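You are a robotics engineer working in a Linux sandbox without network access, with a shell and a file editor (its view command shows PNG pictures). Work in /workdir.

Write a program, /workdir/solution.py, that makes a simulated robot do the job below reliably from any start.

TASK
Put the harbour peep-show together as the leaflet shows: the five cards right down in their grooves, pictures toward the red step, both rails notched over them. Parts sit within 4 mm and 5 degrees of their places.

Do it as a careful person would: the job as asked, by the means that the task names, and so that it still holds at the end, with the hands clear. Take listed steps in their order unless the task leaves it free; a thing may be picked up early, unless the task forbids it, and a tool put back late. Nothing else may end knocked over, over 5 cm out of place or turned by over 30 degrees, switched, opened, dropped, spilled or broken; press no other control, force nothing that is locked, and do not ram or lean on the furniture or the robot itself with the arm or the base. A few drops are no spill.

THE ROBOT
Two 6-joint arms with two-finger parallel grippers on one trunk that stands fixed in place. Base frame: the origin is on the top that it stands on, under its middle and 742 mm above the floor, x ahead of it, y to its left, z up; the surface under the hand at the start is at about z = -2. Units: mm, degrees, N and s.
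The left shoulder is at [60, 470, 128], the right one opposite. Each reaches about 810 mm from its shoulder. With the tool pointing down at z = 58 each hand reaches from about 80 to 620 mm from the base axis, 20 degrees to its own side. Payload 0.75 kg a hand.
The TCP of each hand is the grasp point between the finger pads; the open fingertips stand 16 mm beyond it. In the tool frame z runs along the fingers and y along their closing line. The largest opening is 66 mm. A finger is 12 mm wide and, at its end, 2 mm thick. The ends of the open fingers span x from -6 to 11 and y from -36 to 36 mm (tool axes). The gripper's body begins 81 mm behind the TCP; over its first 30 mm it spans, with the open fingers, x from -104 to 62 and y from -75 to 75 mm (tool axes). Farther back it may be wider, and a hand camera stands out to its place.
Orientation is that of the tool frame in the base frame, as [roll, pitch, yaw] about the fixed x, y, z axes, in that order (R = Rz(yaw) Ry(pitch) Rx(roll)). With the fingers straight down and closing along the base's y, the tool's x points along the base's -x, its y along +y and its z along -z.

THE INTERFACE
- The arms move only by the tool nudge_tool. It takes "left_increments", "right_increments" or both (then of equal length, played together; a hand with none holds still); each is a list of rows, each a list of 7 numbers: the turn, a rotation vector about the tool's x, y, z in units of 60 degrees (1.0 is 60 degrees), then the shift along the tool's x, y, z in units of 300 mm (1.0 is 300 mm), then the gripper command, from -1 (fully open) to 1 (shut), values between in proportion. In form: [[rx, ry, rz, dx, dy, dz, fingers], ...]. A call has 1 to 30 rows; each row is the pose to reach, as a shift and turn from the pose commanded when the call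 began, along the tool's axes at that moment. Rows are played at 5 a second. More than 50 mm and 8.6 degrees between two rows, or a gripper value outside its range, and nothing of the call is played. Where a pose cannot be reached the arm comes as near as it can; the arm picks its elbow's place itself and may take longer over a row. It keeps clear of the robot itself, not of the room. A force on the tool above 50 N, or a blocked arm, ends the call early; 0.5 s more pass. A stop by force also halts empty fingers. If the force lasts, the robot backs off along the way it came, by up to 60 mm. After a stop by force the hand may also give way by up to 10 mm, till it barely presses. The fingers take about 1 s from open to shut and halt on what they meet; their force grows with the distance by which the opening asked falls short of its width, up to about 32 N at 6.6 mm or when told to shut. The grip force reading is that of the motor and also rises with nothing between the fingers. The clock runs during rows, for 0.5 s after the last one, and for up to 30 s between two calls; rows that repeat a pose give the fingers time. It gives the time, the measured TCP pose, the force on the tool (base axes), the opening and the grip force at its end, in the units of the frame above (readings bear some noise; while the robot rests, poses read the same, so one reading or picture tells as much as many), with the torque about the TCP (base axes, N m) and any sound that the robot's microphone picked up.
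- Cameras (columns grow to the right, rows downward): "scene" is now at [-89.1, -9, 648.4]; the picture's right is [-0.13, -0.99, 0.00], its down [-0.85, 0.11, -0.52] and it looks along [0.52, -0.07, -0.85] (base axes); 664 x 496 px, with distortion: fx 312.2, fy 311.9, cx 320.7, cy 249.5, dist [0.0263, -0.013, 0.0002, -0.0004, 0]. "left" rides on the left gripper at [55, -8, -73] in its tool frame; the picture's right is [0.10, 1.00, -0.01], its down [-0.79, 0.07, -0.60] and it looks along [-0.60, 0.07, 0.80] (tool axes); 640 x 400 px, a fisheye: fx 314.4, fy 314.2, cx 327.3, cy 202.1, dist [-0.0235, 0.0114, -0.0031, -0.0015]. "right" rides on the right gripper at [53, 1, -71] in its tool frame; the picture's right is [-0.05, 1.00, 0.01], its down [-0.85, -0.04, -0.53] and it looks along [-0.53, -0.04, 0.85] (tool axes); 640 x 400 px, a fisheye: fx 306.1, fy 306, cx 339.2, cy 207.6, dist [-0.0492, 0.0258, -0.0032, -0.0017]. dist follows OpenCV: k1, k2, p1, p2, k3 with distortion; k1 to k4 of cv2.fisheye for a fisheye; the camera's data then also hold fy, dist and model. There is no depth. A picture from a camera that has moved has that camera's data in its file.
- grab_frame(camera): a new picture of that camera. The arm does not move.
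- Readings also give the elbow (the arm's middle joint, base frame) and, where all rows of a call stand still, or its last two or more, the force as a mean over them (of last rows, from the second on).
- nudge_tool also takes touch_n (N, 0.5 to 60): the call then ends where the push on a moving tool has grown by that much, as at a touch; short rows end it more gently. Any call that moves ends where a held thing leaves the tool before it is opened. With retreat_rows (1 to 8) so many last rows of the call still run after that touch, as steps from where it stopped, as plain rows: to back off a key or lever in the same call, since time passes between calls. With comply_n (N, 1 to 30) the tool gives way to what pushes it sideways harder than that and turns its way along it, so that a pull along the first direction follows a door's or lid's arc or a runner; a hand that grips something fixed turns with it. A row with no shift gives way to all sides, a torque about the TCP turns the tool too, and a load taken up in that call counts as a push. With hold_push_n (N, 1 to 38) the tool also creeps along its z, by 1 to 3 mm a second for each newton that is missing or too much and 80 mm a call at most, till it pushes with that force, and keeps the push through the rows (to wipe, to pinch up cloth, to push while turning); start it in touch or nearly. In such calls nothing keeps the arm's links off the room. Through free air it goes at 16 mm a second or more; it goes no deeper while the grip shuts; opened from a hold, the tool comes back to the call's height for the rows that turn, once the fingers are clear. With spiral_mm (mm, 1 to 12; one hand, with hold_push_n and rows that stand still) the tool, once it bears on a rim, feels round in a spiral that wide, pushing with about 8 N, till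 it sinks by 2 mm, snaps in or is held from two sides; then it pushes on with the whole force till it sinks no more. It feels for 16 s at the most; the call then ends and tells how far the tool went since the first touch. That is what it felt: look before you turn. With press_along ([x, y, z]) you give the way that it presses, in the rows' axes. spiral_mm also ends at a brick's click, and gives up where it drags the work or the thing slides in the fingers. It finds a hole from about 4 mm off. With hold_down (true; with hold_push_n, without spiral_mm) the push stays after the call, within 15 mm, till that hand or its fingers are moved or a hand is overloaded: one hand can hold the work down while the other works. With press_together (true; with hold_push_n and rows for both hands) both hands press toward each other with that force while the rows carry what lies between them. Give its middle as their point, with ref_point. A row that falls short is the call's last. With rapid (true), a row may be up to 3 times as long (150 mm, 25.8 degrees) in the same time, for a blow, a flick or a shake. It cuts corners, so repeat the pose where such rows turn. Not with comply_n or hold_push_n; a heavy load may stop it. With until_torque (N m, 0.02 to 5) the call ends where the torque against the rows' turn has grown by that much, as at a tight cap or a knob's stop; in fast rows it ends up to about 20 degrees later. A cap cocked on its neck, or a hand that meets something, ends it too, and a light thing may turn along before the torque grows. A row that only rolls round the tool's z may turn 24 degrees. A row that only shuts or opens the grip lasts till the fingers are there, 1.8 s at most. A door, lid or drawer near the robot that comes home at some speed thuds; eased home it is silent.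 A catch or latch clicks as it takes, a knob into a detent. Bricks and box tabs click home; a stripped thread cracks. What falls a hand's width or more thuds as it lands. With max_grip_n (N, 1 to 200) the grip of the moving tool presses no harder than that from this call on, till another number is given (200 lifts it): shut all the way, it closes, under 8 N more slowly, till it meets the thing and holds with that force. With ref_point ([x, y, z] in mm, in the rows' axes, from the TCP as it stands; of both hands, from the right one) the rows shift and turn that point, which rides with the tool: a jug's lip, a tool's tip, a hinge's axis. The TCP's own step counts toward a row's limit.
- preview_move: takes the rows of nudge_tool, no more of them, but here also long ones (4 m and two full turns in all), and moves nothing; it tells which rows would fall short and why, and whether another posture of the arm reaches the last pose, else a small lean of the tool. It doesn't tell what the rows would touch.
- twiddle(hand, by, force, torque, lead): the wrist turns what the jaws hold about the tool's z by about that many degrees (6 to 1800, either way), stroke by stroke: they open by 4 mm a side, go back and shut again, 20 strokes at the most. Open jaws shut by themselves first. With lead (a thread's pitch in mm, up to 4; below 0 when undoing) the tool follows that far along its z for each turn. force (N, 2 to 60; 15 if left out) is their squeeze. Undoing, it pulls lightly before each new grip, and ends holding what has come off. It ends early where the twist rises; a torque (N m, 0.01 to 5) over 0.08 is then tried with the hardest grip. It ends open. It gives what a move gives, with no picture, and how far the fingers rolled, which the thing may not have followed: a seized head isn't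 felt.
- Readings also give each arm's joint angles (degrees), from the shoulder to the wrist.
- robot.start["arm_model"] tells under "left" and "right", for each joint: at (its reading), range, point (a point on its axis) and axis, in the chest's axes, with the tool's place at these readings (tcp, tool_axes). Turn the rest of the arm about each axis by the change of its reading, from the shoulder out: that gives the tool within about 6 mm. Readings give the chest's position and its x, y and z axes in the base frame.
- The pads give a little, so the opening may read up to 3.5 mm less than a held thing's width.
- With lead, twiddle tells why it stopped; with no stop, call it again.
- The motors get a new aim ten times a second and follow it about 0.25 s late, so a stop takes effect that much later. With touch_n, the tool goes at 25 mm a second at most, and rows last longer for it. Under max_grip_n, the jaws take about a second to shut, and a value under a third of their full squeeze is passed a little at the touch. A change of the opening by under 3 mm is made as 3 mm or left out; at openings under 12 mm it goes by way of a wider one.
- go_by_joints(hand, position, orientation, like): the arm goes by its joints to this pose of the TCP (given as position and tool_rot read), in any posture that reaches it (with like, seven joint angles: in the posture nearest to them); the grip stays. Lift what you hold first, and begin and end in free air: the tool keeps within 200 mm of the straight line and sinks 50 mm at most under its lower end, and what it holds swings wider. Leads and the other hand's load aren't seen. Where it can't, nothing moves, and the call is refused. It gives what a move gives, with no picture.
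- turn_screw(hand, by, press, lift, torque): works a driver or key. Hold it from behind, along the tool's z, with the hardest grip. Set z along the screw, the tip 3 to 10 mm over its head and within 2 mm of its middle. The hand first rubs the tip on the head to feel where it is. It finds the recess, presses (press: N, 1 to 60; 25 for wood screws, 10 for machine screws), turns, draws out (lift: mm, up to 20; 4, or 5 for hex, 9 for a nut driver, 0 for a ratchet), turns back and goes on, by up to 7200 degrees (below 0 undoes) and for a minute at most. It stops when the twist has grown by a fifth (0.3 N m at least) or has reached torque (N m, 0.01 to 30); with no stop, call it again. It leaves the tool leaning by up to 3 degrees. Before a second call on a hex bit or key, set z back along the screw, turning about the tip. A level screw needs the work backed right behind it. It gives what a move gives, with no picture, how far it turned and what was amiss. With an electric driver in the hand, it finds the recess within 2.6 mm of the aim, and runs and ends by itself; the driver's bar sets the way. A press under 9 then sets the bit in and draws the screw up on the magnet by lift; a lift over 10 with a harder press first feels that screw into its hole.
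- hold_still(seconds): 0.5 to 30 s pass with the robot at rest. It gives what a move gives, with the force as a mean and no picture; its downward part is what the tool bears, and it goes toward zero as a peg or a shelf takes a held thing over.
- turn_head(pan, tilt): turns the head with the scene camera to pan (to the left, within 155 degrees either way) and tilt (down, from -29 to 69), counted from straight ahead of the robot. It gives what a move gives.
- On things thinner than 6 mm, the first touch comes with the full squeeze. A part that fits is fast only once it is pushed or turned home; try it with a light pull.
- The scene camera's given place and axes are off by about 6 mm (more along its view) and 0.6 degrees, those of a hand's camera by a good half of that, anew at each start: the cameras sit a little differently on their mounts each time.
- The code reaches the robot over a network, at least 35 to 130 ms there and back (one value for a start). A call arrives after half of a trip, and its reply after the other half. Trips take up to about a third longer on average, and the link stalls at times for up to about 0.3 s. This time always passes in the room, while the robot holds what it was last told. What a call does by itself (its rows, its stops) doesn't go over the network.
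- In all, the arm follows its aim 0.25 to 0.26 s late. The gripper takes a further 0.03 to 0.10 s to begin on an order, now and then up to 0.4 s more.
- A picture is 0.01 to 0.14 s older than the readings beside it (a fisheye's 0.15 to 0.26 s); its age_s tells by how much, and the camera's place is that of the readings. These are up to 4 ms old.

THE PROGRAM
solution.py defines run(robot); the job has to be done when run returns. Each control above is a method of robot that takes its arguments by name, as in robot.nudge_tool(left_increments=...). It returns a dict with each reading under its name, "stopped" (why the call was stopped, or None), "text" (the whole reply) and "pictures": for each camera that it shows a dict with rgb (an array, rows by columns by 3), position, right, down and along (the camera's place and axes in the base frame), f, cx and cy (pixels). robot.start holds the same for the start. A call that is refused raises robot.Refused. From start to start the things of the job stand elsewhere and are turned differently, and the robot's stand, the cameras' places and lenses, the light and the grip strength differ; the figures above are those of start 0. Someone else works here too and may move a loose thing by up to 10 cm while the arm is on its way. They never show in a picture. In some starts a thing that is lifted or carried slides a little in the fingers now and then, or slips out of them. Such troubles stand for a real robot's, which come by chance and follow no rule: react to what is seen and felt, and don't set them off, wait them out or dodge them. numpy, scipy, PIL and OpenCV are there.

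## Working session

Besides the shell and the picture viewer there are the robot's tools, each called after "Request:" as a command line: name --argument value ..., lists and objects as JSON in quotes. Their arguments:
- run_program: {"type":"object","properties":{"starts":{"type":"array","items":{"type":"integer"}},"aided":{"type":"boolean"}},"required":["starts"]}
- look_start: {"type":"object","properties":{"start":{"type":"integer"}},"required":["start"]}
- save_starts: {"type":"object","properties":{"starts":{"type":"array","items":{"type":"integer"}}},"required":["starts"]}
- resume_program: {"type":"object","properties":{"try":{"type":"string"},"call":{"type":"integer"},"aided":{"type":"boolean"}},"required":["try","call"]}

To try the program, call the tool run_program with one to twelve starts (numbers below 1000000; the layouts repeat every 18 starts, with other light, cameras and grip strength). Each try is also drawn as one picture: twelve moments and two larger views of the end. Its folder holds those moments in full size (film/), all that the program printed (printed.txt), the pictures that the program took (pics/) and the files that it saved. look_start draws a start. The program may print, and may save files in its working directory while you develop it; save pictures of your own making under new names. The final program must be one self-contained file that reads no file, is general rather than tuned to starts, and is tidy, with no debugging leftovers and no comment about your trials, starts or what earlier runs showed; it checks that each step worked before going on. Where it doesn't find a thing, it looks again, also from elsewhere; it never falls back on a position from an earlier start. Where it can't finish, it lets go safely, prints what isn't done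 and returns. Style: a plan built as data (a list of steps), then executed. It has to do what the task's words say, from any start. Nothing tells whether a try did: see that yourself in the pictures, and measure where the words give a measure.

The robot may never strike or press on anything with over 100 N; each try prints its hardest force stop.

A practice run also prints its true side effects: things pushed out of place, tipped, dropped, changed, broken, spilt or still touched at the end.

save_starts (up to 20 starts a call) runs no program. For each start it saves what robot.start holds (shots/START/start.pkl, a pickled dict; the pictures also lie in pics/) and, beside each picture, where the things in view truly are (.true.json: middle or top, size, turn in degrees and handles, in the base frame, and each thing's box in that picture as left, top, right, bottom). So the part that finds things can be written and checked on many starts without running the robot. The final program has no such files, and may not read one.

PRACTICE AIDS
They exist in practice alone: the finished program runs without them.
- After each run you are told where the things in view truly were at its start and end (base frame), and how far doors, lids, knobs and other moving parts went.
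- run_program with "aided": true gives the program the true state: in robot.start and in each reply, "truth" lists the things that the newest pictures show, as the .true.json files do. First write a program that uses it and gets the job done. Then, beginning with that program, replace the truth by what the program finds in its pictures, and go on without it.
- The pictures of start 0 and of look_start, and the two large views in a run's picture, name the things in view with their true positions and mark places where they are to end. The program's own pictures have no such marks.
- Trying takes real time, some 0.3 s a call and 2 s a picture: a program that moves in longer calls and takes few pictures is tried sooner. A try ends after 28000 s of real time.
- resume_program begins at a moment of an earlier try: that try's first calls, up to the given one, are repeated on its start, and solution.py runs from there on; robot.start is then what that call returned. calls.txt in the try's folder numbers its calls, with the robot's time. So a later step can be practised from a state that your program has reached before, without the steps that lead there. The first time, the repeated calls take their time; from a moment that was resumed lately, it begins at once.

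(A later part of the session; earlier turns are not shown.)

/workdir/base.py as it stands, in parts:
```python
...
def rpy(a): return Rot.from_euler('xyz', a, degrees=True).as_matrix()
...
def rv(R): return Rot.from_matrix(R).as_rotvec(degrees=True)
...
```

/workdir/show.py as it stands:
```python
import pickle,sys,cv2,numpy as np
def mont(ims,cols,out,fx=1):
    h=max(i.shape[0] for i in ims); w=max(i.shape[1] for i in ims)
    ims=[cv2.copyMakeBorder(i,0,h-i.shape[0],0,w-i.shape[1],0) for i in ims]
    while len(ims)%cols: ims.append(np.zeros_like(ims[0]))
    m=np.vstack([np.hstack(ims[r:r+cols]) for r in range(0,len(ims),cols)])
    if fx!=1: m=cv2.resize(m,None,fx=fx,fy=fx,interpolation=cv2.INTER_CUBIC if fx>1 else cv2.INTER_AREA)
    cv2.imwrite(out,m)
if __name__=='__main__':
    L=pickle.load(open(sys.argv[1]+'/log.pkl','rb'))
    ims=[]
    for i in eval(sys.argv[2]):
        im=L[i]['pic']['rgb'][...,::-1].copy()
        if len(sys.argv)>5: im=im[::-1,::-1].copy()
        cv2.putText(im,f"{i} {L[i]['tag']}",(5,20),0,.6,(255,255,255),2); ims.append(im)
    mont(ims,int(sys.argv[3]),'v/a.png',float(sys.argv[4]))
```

View /workdir/v/a.png

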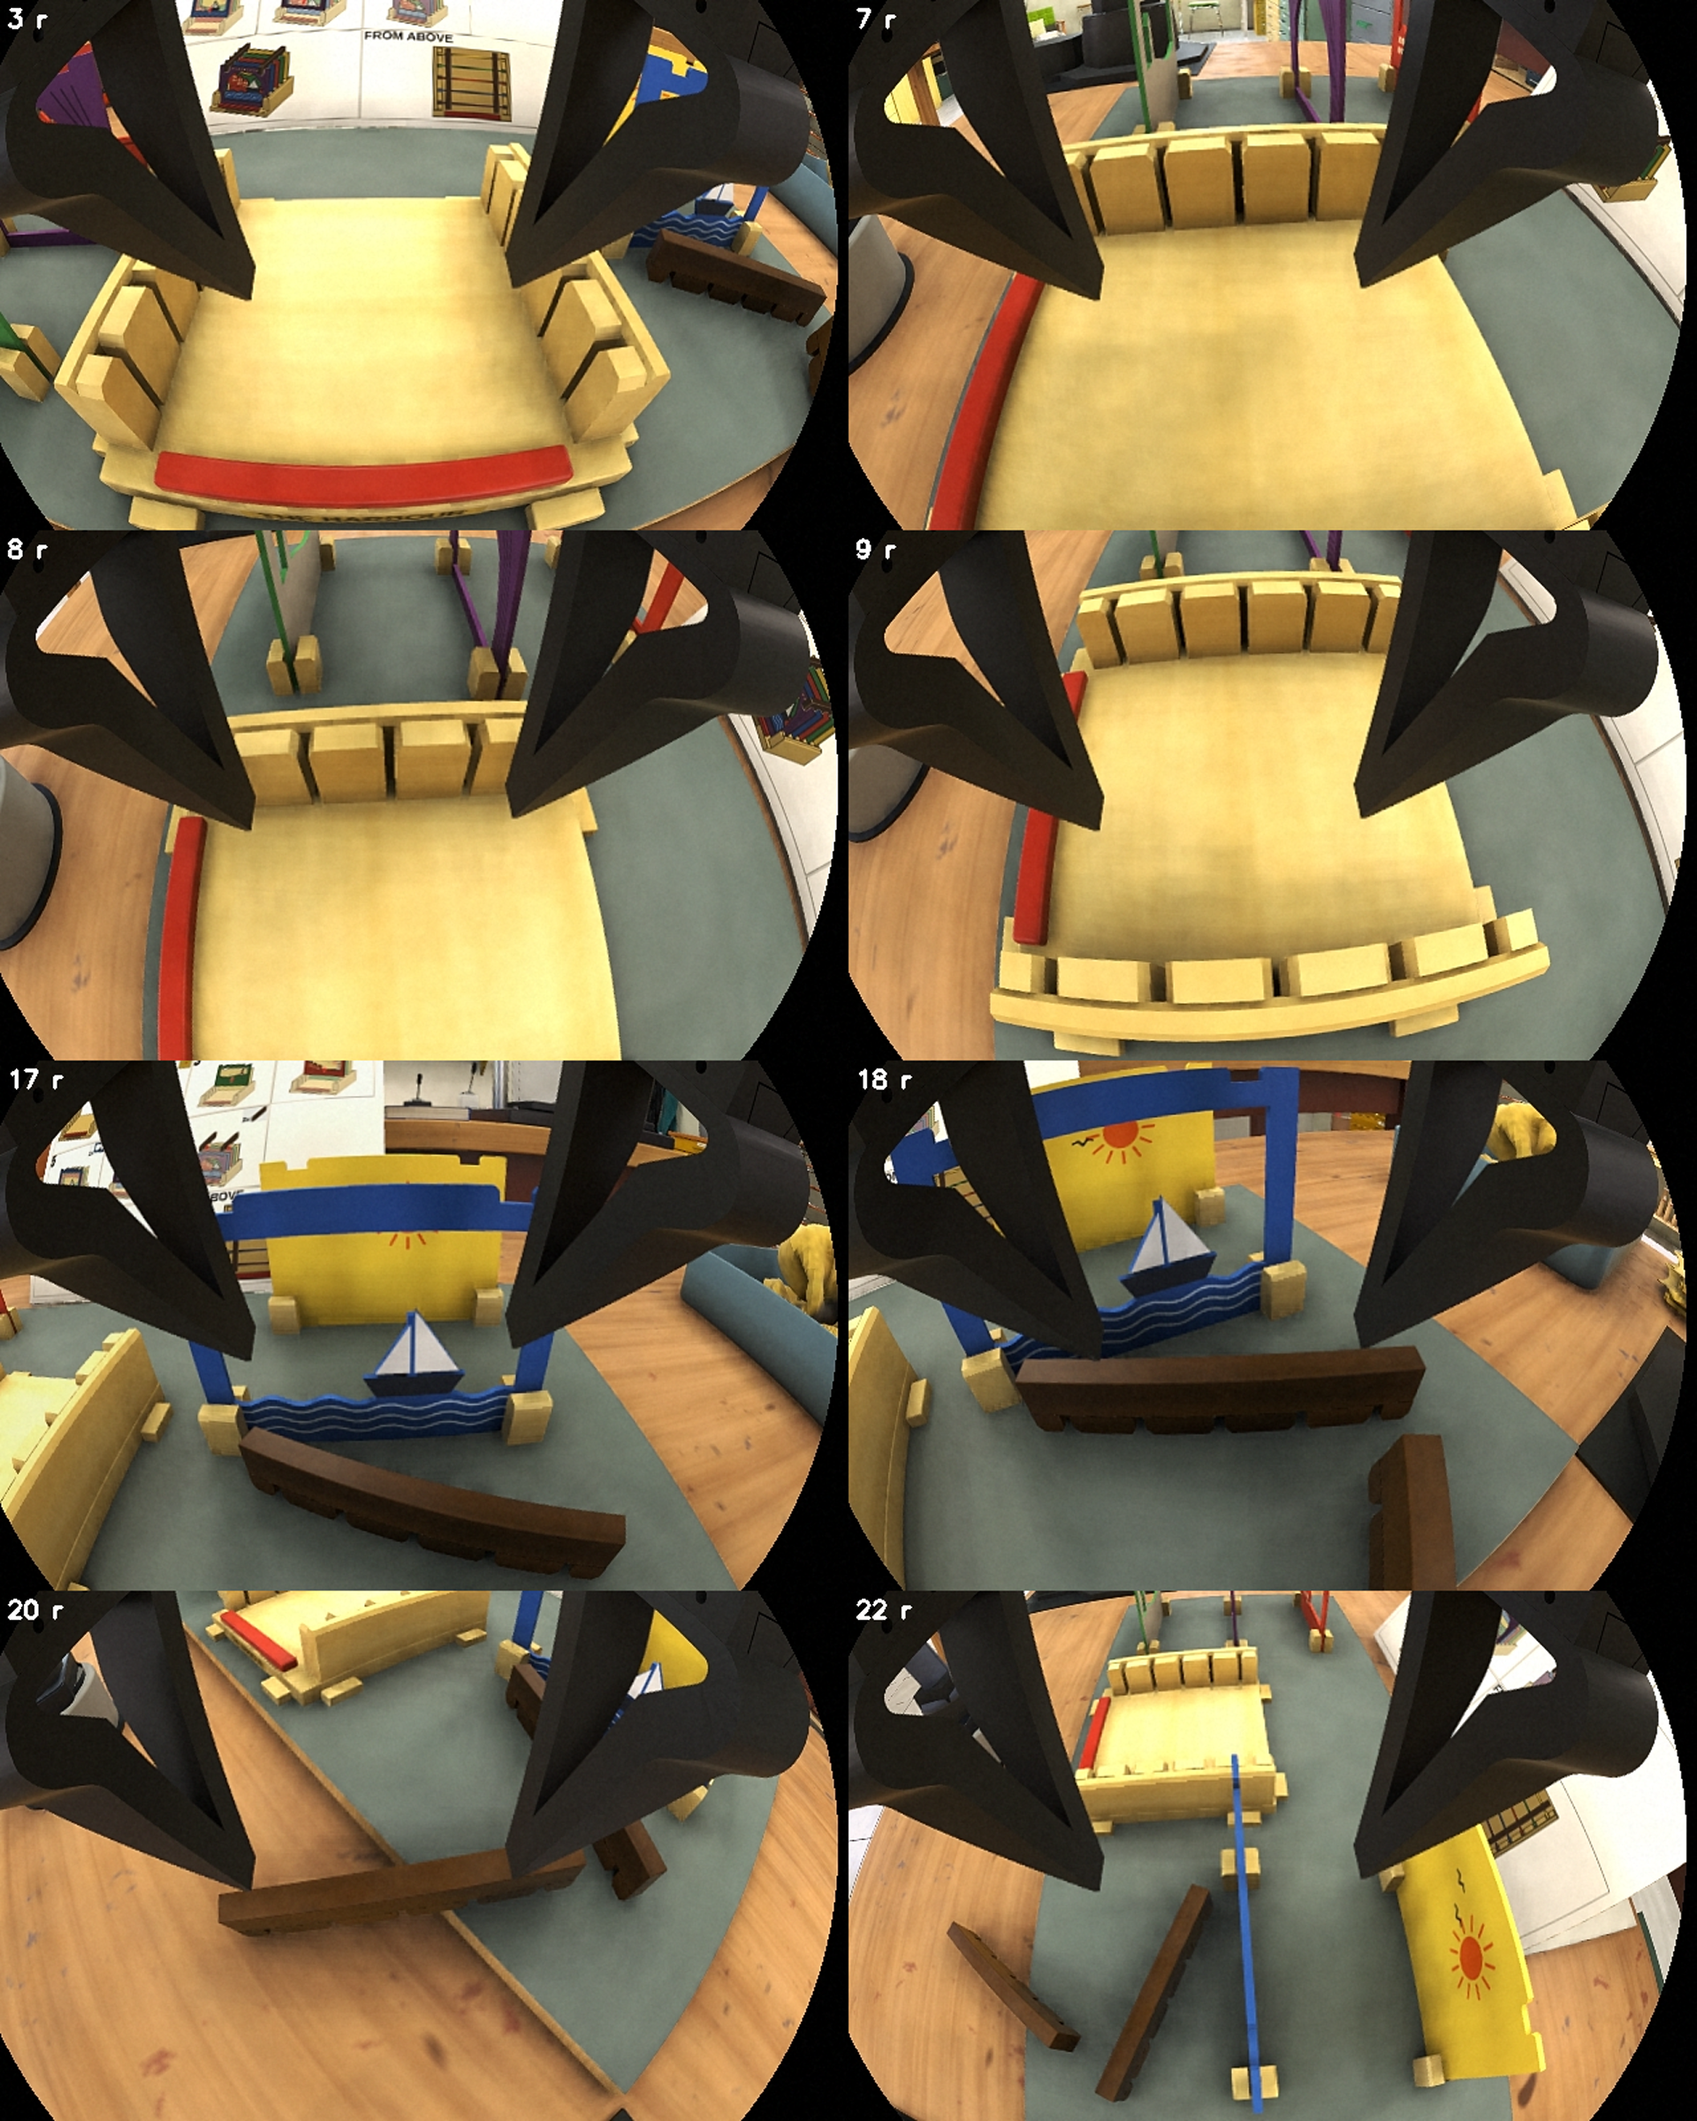

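```bash
cd /workdir; grep -o "dict_keys(\[[^]]*\])$" runs/003_start0/printed.txt | head -2; cat > kin.py <<'E'
import numpy as np
from scipy.spatial.transform import Rotation as Rot
import cv2
def rotv(w): return cv2.Rodrigues(np.asarray(w,float))[0]
def logr(R): return Rot.from_matrix(R).as_rotvec()
class Kin:
    def __init__(s, m, chest):
        k=[0,1,3,4,5,6]
        s.q0=np.radians(np.array(m['at'])[k]); s.pt=np.array(m['point'])[k]+chest
        s.ax=np.array(m['axis'])[k]; s.ax/=np.linalg.norm(s.ax,axis=1)[:,None]
        s.tcp=np.array(m['tcp'])+chest; s.R=Rot.from_matrix(np.array(m['tool_axes']).T).as_matrix()
    def fk(s,q,jac=False):
        R=np.eye(3); t=np.zeros(3); A=[];P=[]
        for a,p,d in zip(s.ax,s.pt,q-s.q0):
            A.append(R@a); P.append(R@p+t); r=rotv(a*d); t=t+R@(p-r@p); R=R@r
        p=R@s.tcp+t
        if jac: return p,R@s.R,np.vstack([np.cross(A,p-np.array(P)).T,np.array(A).T])
        return p,R@s.R
    def ik(s,p,R,q):
        q=q.copy()
        for i in range(30):
            a,b,J=s.fk(q,True); e=np.r_[p-a,logr(R@b.T)]
            if abs(e).max()<1e-6: break
            q+=np.clip(np.linalg.solve(J,e),-.3,.3)
        return q
E
cat > k1.py <<'E'
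from base import *; from kin import *
st=pickle.load(open('shots/0/start.pkl','rb'))
K={h:Kin(st['arm_model'][h],np.array([0,0,128.])) for h in ('left','right')}
L=pickle.load(open('runs/004_start0/log.pkl','rb'))
prev=None
for l in L[1:]:
    h=l['cam']; r=l['read']; q=np.radians(np.array(r[h+'_joint angles'])[[0,1,3,4,5,6]])
    p,R=K[h].fk(q); pm=np.array(r[h+'_position']); Rm=rpy(r[h+'_tool_rot'])
    qm=K[h].ik(pm,Rm,q); qc=K[h].ik(*l['cmd'][h],q)
    c=l['pic']; Rc=np.array([c['right'],c['down'],c['along']]).T
    d=np.degrees(qm-prev) if prev is not None else np.zeros(6); prev=qm
    print(h[0],'%.1f'%np.linalg.norm(p-pm),' '.join('%5.2f%s'%(e,'+' if x>.3 else '-' if x<-.3 else ' ') for e,x in zip(np.degrees(qm-qc),d)),np.degrees(q[1:3]).round(0), (Rm.T@(c['position']-pm)).round(1), rv(Rm.T@Rc).round(1))
E
python3 k1.py
```

```text
dict_keys([])
dict_keys(['stopped', 'text', 'taken', 'truth', 'pictures'])
r 0.7 -0.19  -0.26   0.14  -0.36   0.61  -0.09  [25. 66.] [ 54.3  -0.2 -69.8] [-24.3 -26.4  90.2]
r 0.5  0.14- -0.17+ -0.17- -0.37+  0.54+  0.26- [38. 55.] [ 54.5   0.  -69.7] [-24.2 -26.5  90.3]
r 0.4 -0.11+  1.72- -0.45+  0.30-  0.94- -0.39+ [23. 89.] [ 54.3   0.1 -69.8] [-24.3 -26.5  90.2]
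r 0.3  0.15- -0.22+ -0.02- -0.41+  0.60+  0.08- [24. 70.] [ 54.4  -0.2 -69.7] [-24.2 -26.5  90.2]
r 0.0  0.11  -0.22+  0.18- -0.36   0.31+  0.35- [25. 56.] [ 54.1  -0.5 -69.7] [-24.2 -26.4  90.3]
r 0.1  0.11   0.45  -0.60+ -0.35   0.87-  0.33  [25. 70.] [ 54.4  -0.1 -69.6] [-24.2 -26.4  90.2]
r 0.3  0.08-  1.36- -0.38+ -0.72+  1.02-  0.60- [22. 94.] [ 54.3  -0.2 -69.8] [-24.2 -26.4  90.2]
r 0.4 -0.05+ -0.35+  0.08- -0.35-  0.56+ -0.08+ [37. 64.] [ 54.1  -0.1 -69.8] [-24.1 -26.3  90.3]
r 0.4  0.31-  1.72- -0.28+ -0.37   0.61-  0.44- [26. 84.] [ 54.   -0.2 -69.8] [-24.1 -26.4  90.3]
r 0.5  0.05+  1.43  -0.34- -0.38   0.61+ -0.04  [26. 66.] [ 54.4  -0.2 -69.4] [-24.2 -26.4  90.2]
r 0.4  0.05   1.43  -0.70- -0.25   0.92  -0.05+ [26. 66.] [ 54.4  -0.4 -69.6] [-24.2 -26.4  90.3]
r 0.2 -0.15-  1.49- -0.67+ -0.45+  1.05- -0.32+ [ 9. 96.] [ 54.3  -0.3 -69.6] [-24.3 -26.3  90.3]
r 0.6 -0.02+ -0.05+ -0.36- -0.12-  0.90+  0.48- [24. 66.] [ 54.4  -0.  -69.7] [-24.3 -26.5  90.2]
r 0.4  0.09-  1.53- -0.83+ -0.05   1.02-  0.08- [12. 87.] [ 54.1   0.1 -69.7] [-24.3 -26.4  90.3]
r 0.6 -0.33+  1.37- -0.75+  0.39-  1.05- -0.52+ [  3. 103.] [ 54.2  -0.2 -69.9] [-24.3 -26.5  90.2]
r 0.6 -0.42+  1.06- -0.93+  0.34-  0.82  -0.73+ [ -8. 115.] [ 54.6  -0.1 -69.4] [-24.3 -26.5  90.2]
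r 0.6 -0.17+ -0.23- -0.48+  0.45-  0.84- -0.84+ [-10. 132.] [ 54.2  -0.2 -69.8] [-24.3 -26.4  90.2]
r 0.1  0.30- -0.93+  0.31- -0.21+  0.52+ -0.10+ [ -4. 128.] [ 54.2  -0.4 -69.7] [-24.3 -26.4  90.3]
r 0.3  0.33-  0.65-  0.03- -0.46+  0.48+  0.42- [ -9. 112.] [ 54.4  -0.1 -69.8] [-24.3 -26.4  90.3]
r 0.5 -0.33+  0.12- -0.44+ -0.23   1.19-  0.08- [-13. 134.] [ 54.4   0.  -69.6] [-24.2 -26.5  90. ]
r 0.1  0.28-  0.22-  0.08- -0.49   0.82+  0.45- [-20. 120.] [ 54.3  -0.4 -69.8] [-24.2 -26.4  90.3]
r 0.6  0.08- -0.58+  0.01- -0.24   1.06-  0.13- [ -1. 102.] [ 54.1   0.  -69.8] [-24.1 -26.5  90.3]
r 0.3  0.18- -0.15+ -0.32- -0.29   0.77+  0.21- [14. 82.] [ 54.4  -0.1 -69.8] [-24.2 -26.4  90.3]
r 0.4 -0.12+  0.31  -0.82- -0.10   0.95+ -0.23+ [14. 71.] [ 54.3  -0.1 -69.4] [-24.3 -26.4  90.2]
r 0.2 -0.08   0.27  -0.77  -0.11   0.79  -0.29  [14. 71.] [ 54.2   0.  -69.5] [-24.3 -26.4  90.2]
r 0.3  0.09   0.23  -0.68  -0.24   0.90  -0.13  [14. 71.] [ 54.1  -0.3 -70. ] [-24.3 -26.4  90.2]
r 0.2  0.06   0.21  -0.66  -0.17   0.83  -0.16  [14. 71.] [ 54.2  -0.2 -69.9] [-24.3 -26.4  90.2]
l 0.6  0.06+  0.43+ -0.64- -0.09   0.91+ -0.05+ [37. 46.] [ 55.1  -8.8 -73.2] [-30.7 -26.8  81.5]
l 0.4  0.02+  1.84  -1.90+ -0.13   1.78-  0.30- [37. 51.] [ 55.1  -8.8 -73.1] [-30.8 -26.7  81.5]
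l 0.3  0.09   0.53+ -0.97- -0.08   1.14+  0.07- [38. 38.] [ 55.3  -8.5 -73.4] [-30.8 -26.7  81.5]
l 0.6  0.01   2.62  -1.58+  0.00   1.44-  0.12  [38. 51.] [ 55.2  -8.7 -73.3] [-30.8 -26.6  81.6]
l 0.3  0.35-  1.62- -0.54+ -0.67+  1.26-  0.67- [29. 83.] [ 54.8  -8.7 -73.4] [-30.8 -26.6  81.5]
l 0.8 -0.12+  0.02+ -0.37- -0.18-  1.02+ -0.34+ [36. 47.] [ 54.8  -8.8 -73.4] [-30.8 -26.6  81.5]
l 0.0 -0.04   0.28  -0.72- -0.30   1.19  -0.37+ [36. 47.] [ 55.1  -8.9 -73.2] [-30.7 -26.7  81.5]
l 0.4 -0.16-  1.49- -0.48+ -0.04+  1.01- -0.34+ [16. 87.] [ 54.8  -8.9 -72.9] [-30.6 -26.7  81.5]
l 0.2 -0.06+  0.12+ -0.48- -0.09-  1.16+  0.33- [36. 47.] [ 54.8  -8.8 -73. ] [-30.7 -26.8  81.5]
l 0.3  0.16-  0.99- -0.60+  0.32-  1.12- -0.21- [  3. 103.] [ 55.1  -9.  -73.2] [-30.8 -26.7  81.5]
l 0.4  0.04+  0.74- -0.54+  0.20-  0.85+ -0.39+ [ -2. 108.] [ 55.4  -8.9 -73.2] [-30.8 -26.7  81.4]
l 0.3 -0.27+  0.65- -0.64+  0.01-  0.79+ -0.56+ [ -8. 115.] [ 55.   -8.6 -73. ] [-30.7 -26.7  81.6]
l 0.4  0.04+ -0.95+ -0.32+  0.12-  1.06- -0.46+ [ -3. 123.] [ 55.2  -8.9 -73. ] [-30.8 -26.7  81.5]
l 0.2  0.31-  0.99- -0.03- -0.30+  1.02+  0.07- [ -8. 112.] [ 55.1  -8.8 -73.3] [-30.7 -26.8  81.5]
l 0.1  0.26- -0.47+ -0.24- -0.11   1.09   0.29- [ -8. 110.] [ 55.1  -8.7 -73.1] [-30.8 -26.7  81.6]
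l 0.2  0.35- -0.61+  0.17- -0.03   0.89+  0.25- [ 2. 99.] [ 54.9  -9.  -72.9] [-30.8 -26.6  81.5]
l 0.4  0.30- -0.59+  0.14-  0.01   0.87+  0.20- [ 8. 90.] [ 55.1  -8.7 -73.2] [-30.8 -26.7  81.5]
l 0.6 -0.28+  0.14+ -0.60-  0.01   1.24+ -0.48+ [16. 69.] [ 55.   -8.2 -72.9] [-30.7 -26.8  81.5]
l 0.4 -0.33   0.07  -0.47   0.05   0.82- -0.52  [16. 69.] [ 55.3  -8.7 -73.3] [-30.8 -26.7  81.5]
l 0.4 -0.34   0.13  -0.55   0.06   0.99  -0.54  [16. 69.] [ 55.4  -8.7 -73.2] [-30.8 -26.8  81.5]
l 0.4 -0.20   0.15  -0.58  -0.00   1.07  -0.50  [16. 69.] [ 55.1  -8.5 -73.2] [-30.7 -26.7  81.5]
```

```bash
cd /workdir; cat > t1.py <<'E'
import json,numpy as np,pickle
from scipy.optimize import least_squares
np.set_printoptions(precision=2,suppress=True,linewidth=200)
names=['grooved stage','peep-show board','yellow sky card','green hills card','red houses card','blue boat card','purple curtain card']
T=[{x['name']:x for x in json.load(open(f'shots/{s}/pics/000_scene.true.json'))['things']} for s in range(18)]
sc=np.array([t['peep-show board']['size'][0]/646 for t in T])
C=np.array([[t[n]['centre'] for n in names] for t in T]); Z=C[...,0]+1j*C[...,1]
yaw=np.radians([t['peep-show board']['yaw']+90 for t in T]); o=Z[:,0].copy()
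for it in range(20):
    M=((Z-o[:,None])/(sc*np.exp(1j*yaw))[:,None]); m=M.mean(0); m-=m[0]; m*=np.exp(-1j*np.angle(m[1]))  if it==99 else 1
    k=((Z-Z.mean(1)[:,None])*np.conj(m-m.mean())).sum(1)/(abs(m-m.mean())**2).sum()
    yaw=np.angle(k); o=Z.mean(1)-sc*np.exp(1j*yaw)*m.mean()
for n,a,b,c in zip(names,m,M.real.std(0),M.imag.std(0)): print(n,np.round(a,2),round(b,2),round(c,2), (np.array([t[n]['size'] for t in T])/sc[:,None]).mean(0), ((np.array([t[n]['foot_top_z'] for t in T])-np.array([t['grooved stage']['foot_top_z'][0] for t in T])[:,None])/sc[:,None]).mean(0))
print((np.array([t['notched rail']['size'] for t in T])/sc[:,None]).mean(0))
print(sc,abs(k)/sc,np.degrees(yaw))
zb=np.array([np.mean([t['grooved stage']['foot_top_z'][0],t['yellow sky card']['foot_top_z'][0],t['yellow sky card']['foot_top_z'][1]-106.4*s,t['yellow sky card']['centre'][2]-53.2*s,t['peep-show board']['foot_top_z'][0]-13.3*s]) for t,s in zip(T,sc)])
pickle.dump(np.c_[o.real,o.imag,zb,np.degrees(yaw),sc],open('boards.pkl','wb')); print(np.c_[o.real,o.imag,zb,np.degrees(yaw),sc])
for s in range(20):
    d=pickle.load(open(f'shots/{s}/start.pkl','rb'))
    from base import rpy
    out=[]
    for h in ('left','right'):
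        c=d['pictures'][h];R=rpy(d[h+'_tool_rot']); out+=[np.round(d[h+'_position']),(R.T@(c['position']-d[h+'_position'])).round(0),R.T@c['along'],round(c['f']),round(c['cy'])]
    print(s,*out,d['pictures']['scene']['position'].round(0),d['pictures']['scene']['f'])
E
python3 t1.py; python3 show.py runs/004_start0 "[37,38,39,40,27,48]" 2 1.4 r
```

```text
grooved stage 0j 0.3 0.25 [161.48 152.    44.59] [ 0.  44.7]
peep-show board (57.84+0.21j) 0.28 0.24 [646.   304.06  36.1 ] [-13.14  22.96]
yellow sky card (153.39-203.94j) 0.28 0.29 [142.52   3.   106.48] [ -0.11 106.86]
green hills card (-37.43+206.6j) 0.35 0.32 [142.52   3.   106.48] [-17.14 106.92]
red houses card (152.4+215.82j) 0.46 0.29 [142.52   3.   106.48] [-11.76 106.92]
blue boat card (48.93-194.68j) 0.27 0.27 [142.52   3.   106.48] [ -7.38 106.86]
purple curtain card (57.24+190.17j) 0.98 0.3 [142.52   3.   106.48] [ -0.06 106.97]
[ 11.42 132.87  25.62]
[1.   1.01 1.02 1.02 0.98 1.02 0.98 0.98 0.98 1.01 0.99 0.97 0.99 1.04 1.01 0.98 1.02 1.04] [1. 1. 1. 1. 1. 1. 1. 1. 1. 1. 1. 1. 1. 1. 1. 1. 1. 1.] [ 5.23  1.2  -4.93 -0.89 -5.74  5.01 -1.8   5.63 -6.1   4.39 -5.68  0.57  4.54 -6.99 -2.12 -1.5   2.78  5.39]
[[230.85 -23.1    6.02   5.23   1.  ]
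 [249.84 -33.7    3.95   1.2    1.01]
 [261.41 -77.14   6.08  -4.93   1.02]
 [297.28 -84.28   7.03  -0.89   1.02]
 [273.69 -34.71   3.62  -5.74   0.98]
 [231.25 -25.76  -1.64   5.01   1.02]
 [305.13 -45.63   2.96  -1.8    0.98]
 [288.84 -49.89   5.88   5.63   0.98]
 [263.   -67.16   2.81  -6.1    0.98]
 [217.68 -14.47  -1.15   4.39   1.01]
 [261.15 -61.28   7.89  -5.68   0.99]
 [270.59 -31.97   5.53   0.57   0.97]
 [227.3  -35.95   4.85   4.54   0.99]
 [290.88 -41.03   7.48  -6.99   1.04]
 [229.74 -54.16   3.85  -2.12   1.01]
 [281.42 -39.53   3.92  -1.5    0.98]
 [235.43   1.07   1.88   2.78   1.02]
 [264.54 -33.39   4.48   5.39   1.04]]
0 [330. 128. 230.] [ 55.  -9. -73.] [-0.6   0.07  0.8 ] 314 202 [ 327. -136.  230.] [ 54.  -0. -70.] [-0.53 -0.04  0.85] 306 208 [-89.  -9. 648.] 312.2
1 [347.  74. 228.] [ 49.  -2. -71.] [-0.62  0.04  0.78] 304 208 [ 319. -155.  282.] [ 55.  -0. -70.] [-0.54 -0.06  0.84] 291 206 [-92.   5. 645.] 268.6
2 [341.  97. 254.] [ 47.   1. -69.] [-0.63  0.02  0.78] 307 200 [ 423. -319.  231.] [ 51.   3. -67.] [-0.54 -0.07  0.84] 297 212 [-96.  -4. 641.] 320.4
3 [353.  38. 230.] [ 54.  -8. -72.] [-0.58  0.08  0.81] 289 199 [ 449. -401.  231.] [ 48.   7. -72.] [-0.52  0.03  0.85] 294 198 [-85. -20. 656.] 331.5
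4 [334. 117. 227.] [ 51. -10. -71.] [-0.53  0.06  0.85] 291 194 [ 294. -199.  293.] [ 51.   6. -69.] [-0.64  0.01  0.77] 311 206 [-97.  -9. 641.] 259.4
5 [330. 128. 223.] [ 53. -10. -75.] [-0.63  0.02  0.77] 289 205 [ 320. -152.  224.] [ 46.  -4. -69.] [-0.6   0.02  0.8 ] 293 188 [-86.  10. 652.] 255.6
6 [283.  64. 278.] [ 46.  -5. -70.] [-0.59  0.03  0.81] 312 197 [ 319. -154.  228.] [ 46.   3. -68.] [-0.52  0.    0.86] 304 200 [-87.  -8. 651.] 316.0
7 [277.  90. 274.] [ 47.  -1. -71.] [-0.58  0.08  0.81] 300 195 [ 366. -203.  230.] [ 54.   7. -69.] [-0.62 -0.06  0.78] 300 200 [-82.  -2. 656.] 340.1
8 [351.  50. 225.] [ 44.   1. -69.] [-0.51  0.03  0.86] 296 196 [ 300. -190.  280.] [ 54.   5. -72.] [-0.6  -0.06  0.8 ] 294 196 [-97. -11. 641.] 291.1
9 [320. 152. 224.] [ 50. -10. -70.] [-0.63  0.06  0.78] 307 199 [ 316. -160.  223.] [ 55.  -3. -71.] [-0.63 -0.05  0.78] 291 193 [-90.  -9. 647.] 275.0
10 [351.  50. 230.] [ 57.  -2. -75.] [-0.59  0.03  0.8 ] 305 195 [ 278. -220.  312.] [ 56.   0. -73.] [-0.52 -0.04  0.85] 287 197 [-89. -21. 650.] 291.6
11 [343.  89. 228.] [ 52.  -6. -71.] [-0.55  0.1   0.83] 314 198 [ 316. -161.  230.] [ 50.   2. -70.] [-0.63  0.01  0.78] 312 192 [-82. -16. 658.] 344.6
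12 [335. 117. 228.] [ 46.  -3. -70.] [-0.59  0.04  0.8 ] 292 199 [ 337. -247.  229.] [ 53.  -4. -70.] [-0.61  0.03  0.79] 280 204 [-102.   -1.  637.] 284.5
13 [338. 107. 232.] [ 47.  -9. -71.] [-0.55  0.03  0.83] 320 210 [ 318. -155.  233.] [ 52.   2. -72.] [-0.57 -0.03  0.82] 294 200 [-90.  -5. 647.] 285.1
14 [353.  34. 229.] [ 53.   1. -72.] [-0.6  -0.01  0.8 ] 304 188 [ 431. -329.  228.] [ 51.   0. -68.] [-0.65 -0.01  0.76] 321 208 [-99.   3. 639.] 281.5
15 [333. 122. 227.] [ 46.  -2. -69.] [-0.57  0.06  0.82] 317 207 [ 310. -171.  264.] [ 49.   6. -67.] [-0.62 -0.09  0.78] 316 194 [-91. -22. 649.] 282.6
16 [315. 162. 226.] [ 52.  -4. -73.] [-0.57  0.02  0.82] 294 200 [ 331. -127.  250.] [ 56.  -4. -70.] [-0.57 -0.05  0.82] 320 210 [-90.  -5. 647.] 305.2
17 [342.  93. 228.] [ 51.  -8. -69.] [-0.59  0.09  0.8 ] 278 190 [ 301. -188.  274.] [ 50.  -4. -67.] [-0.6  -0.07  0.8 ] 295 200 [-80.   6. 659.] 255.3
18 [324. 145. 256.] [ 56.   1. -71.] [-0.56 -0.03  0.83] 298 188 [ 270. -105.  286.] [ 53.   2. -67.] [-0.64 -0.09  0.77] 289 210 [-95.   3. 642.] 325.3
19 [343.  93. 261.] [ 47.  -9. -72.] [-0.57  0.08  0.82] 297 190 [ 318. -155.  228.] [ 48.  -3. -70.] [-0.53 -0.03  0.85] 307 202 [-92.  -3. 645.] 345.1
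```

View /workdir/v/a.png

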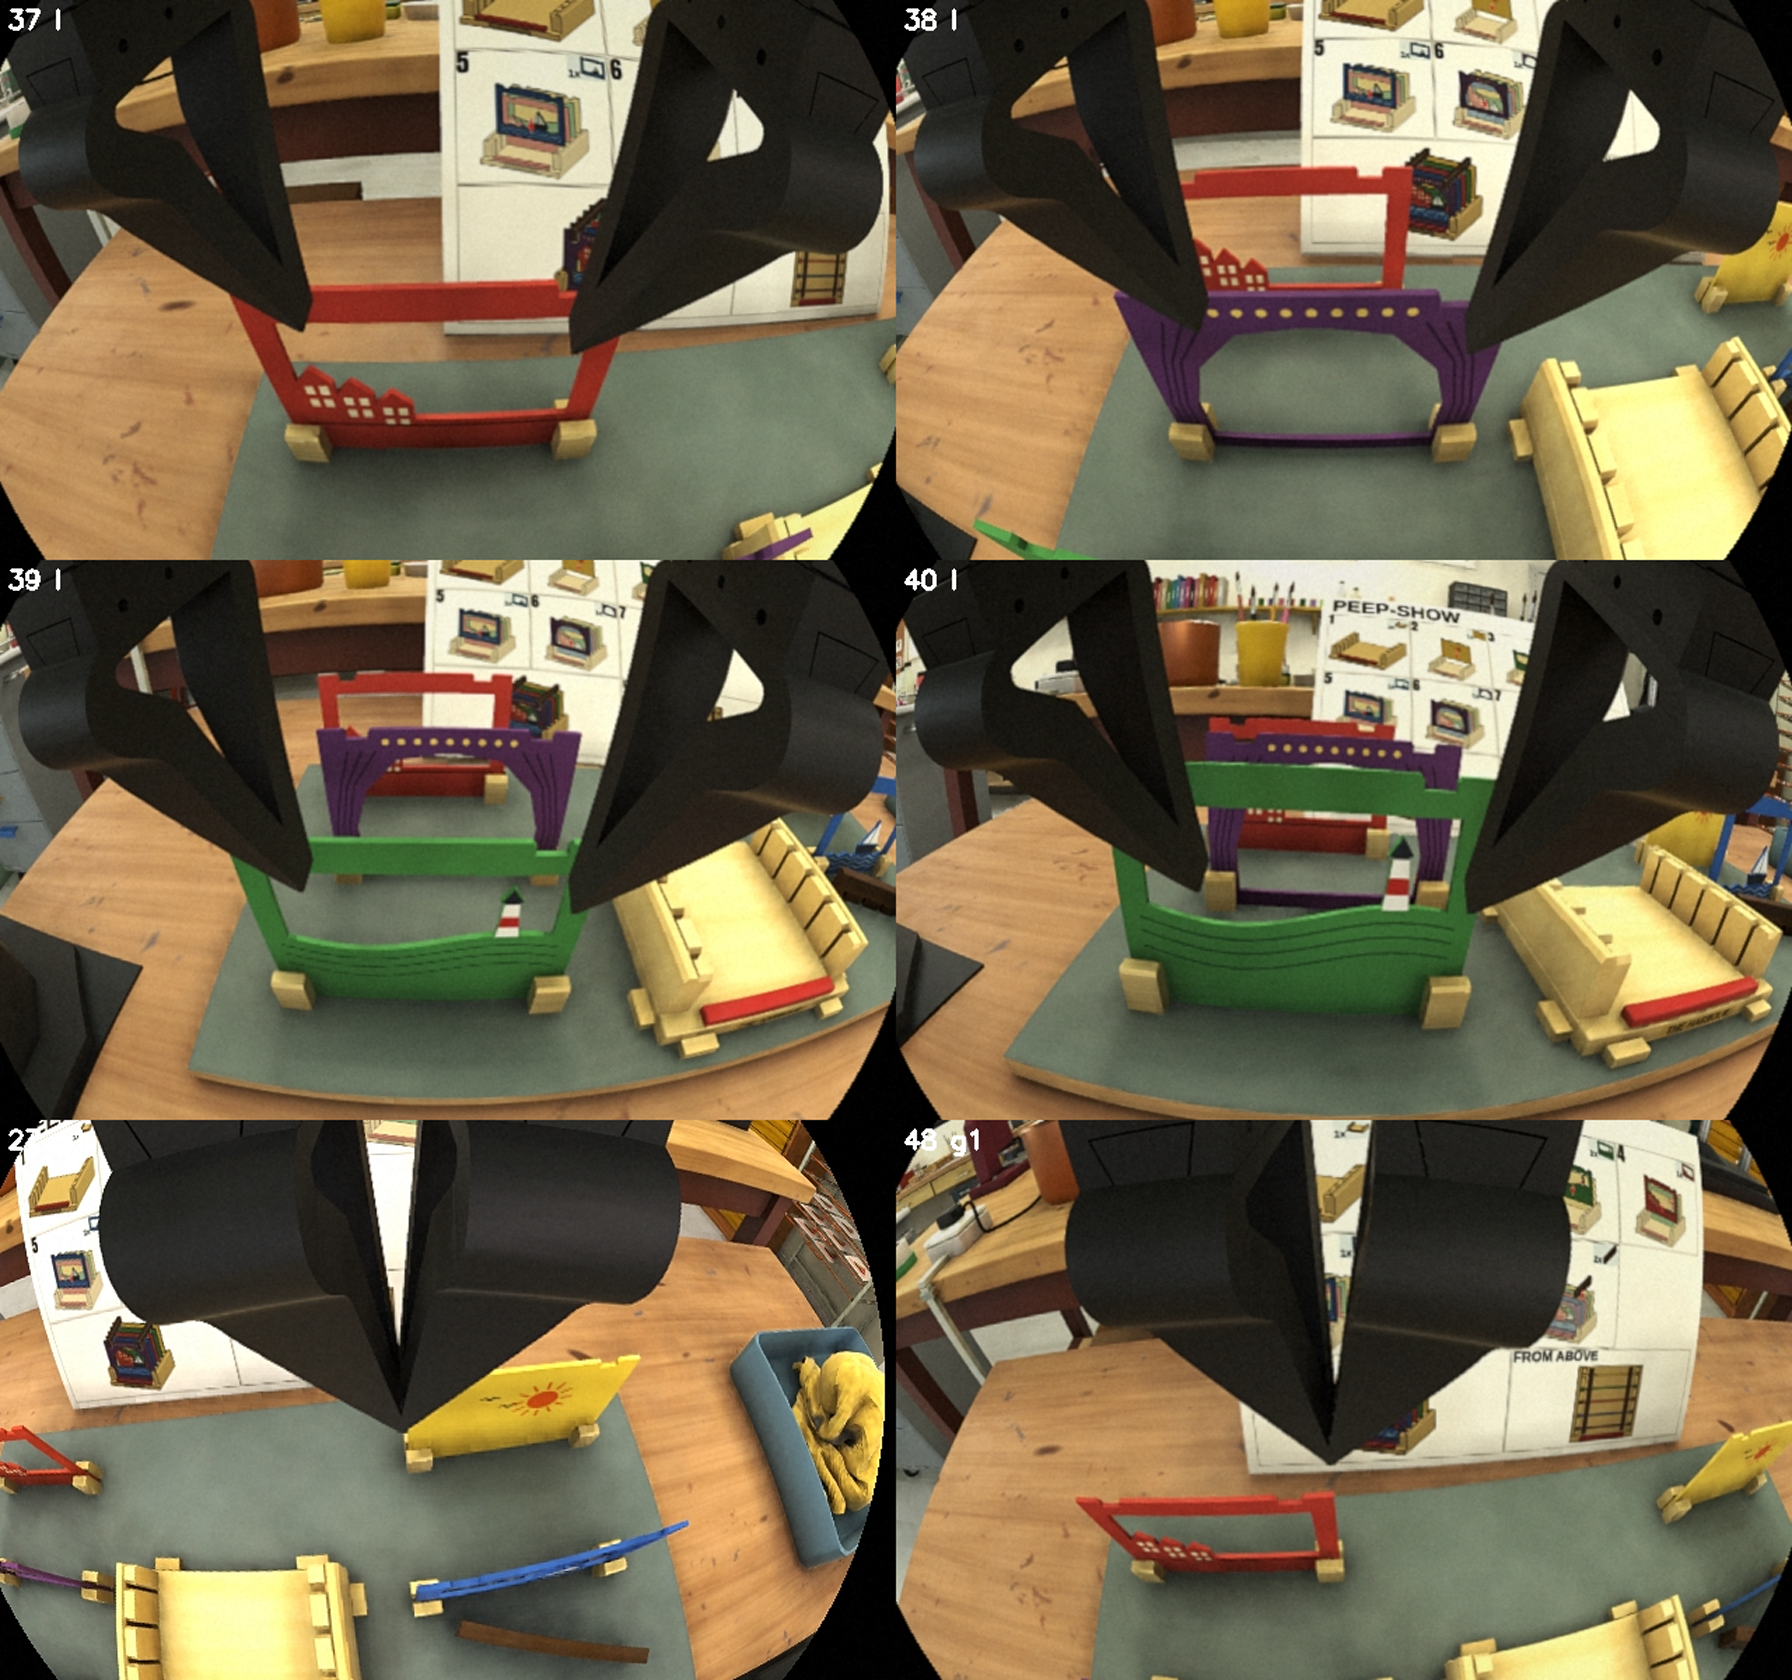

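```bash
cd /workdir; sed -i "s/\['foot_top_z'\]\[0\]-13.3/['foot_top_z'][0]+13.3/" t1.py; python3 t1.py >/dev/null; python3 -c "
import pickle,cv2,numpy as np
from show import mont
L=pickle.load(open('runs/004_start0/log.pkl','rb'))
def cr(i,x,y,w=160,h=140):
    im=L[i]['pic']['rgb'][::-1,::-1,::-1]
    return cv2.resize(im[y:y+h,x:x+w],None,fx=4,fy=4,interpolation=cv2.INTER_CUBIC)
a=cr(18,110,180,160,140); a=(255*(a/255.)**.5).astype(np.uint8)
mont([cr(3,30,220),cr(3,380,230),cr(7,210,70),cr(9,100,260),cr(8,180,30),a],3,'v/a.png')
"
```

```text
(no output)
```

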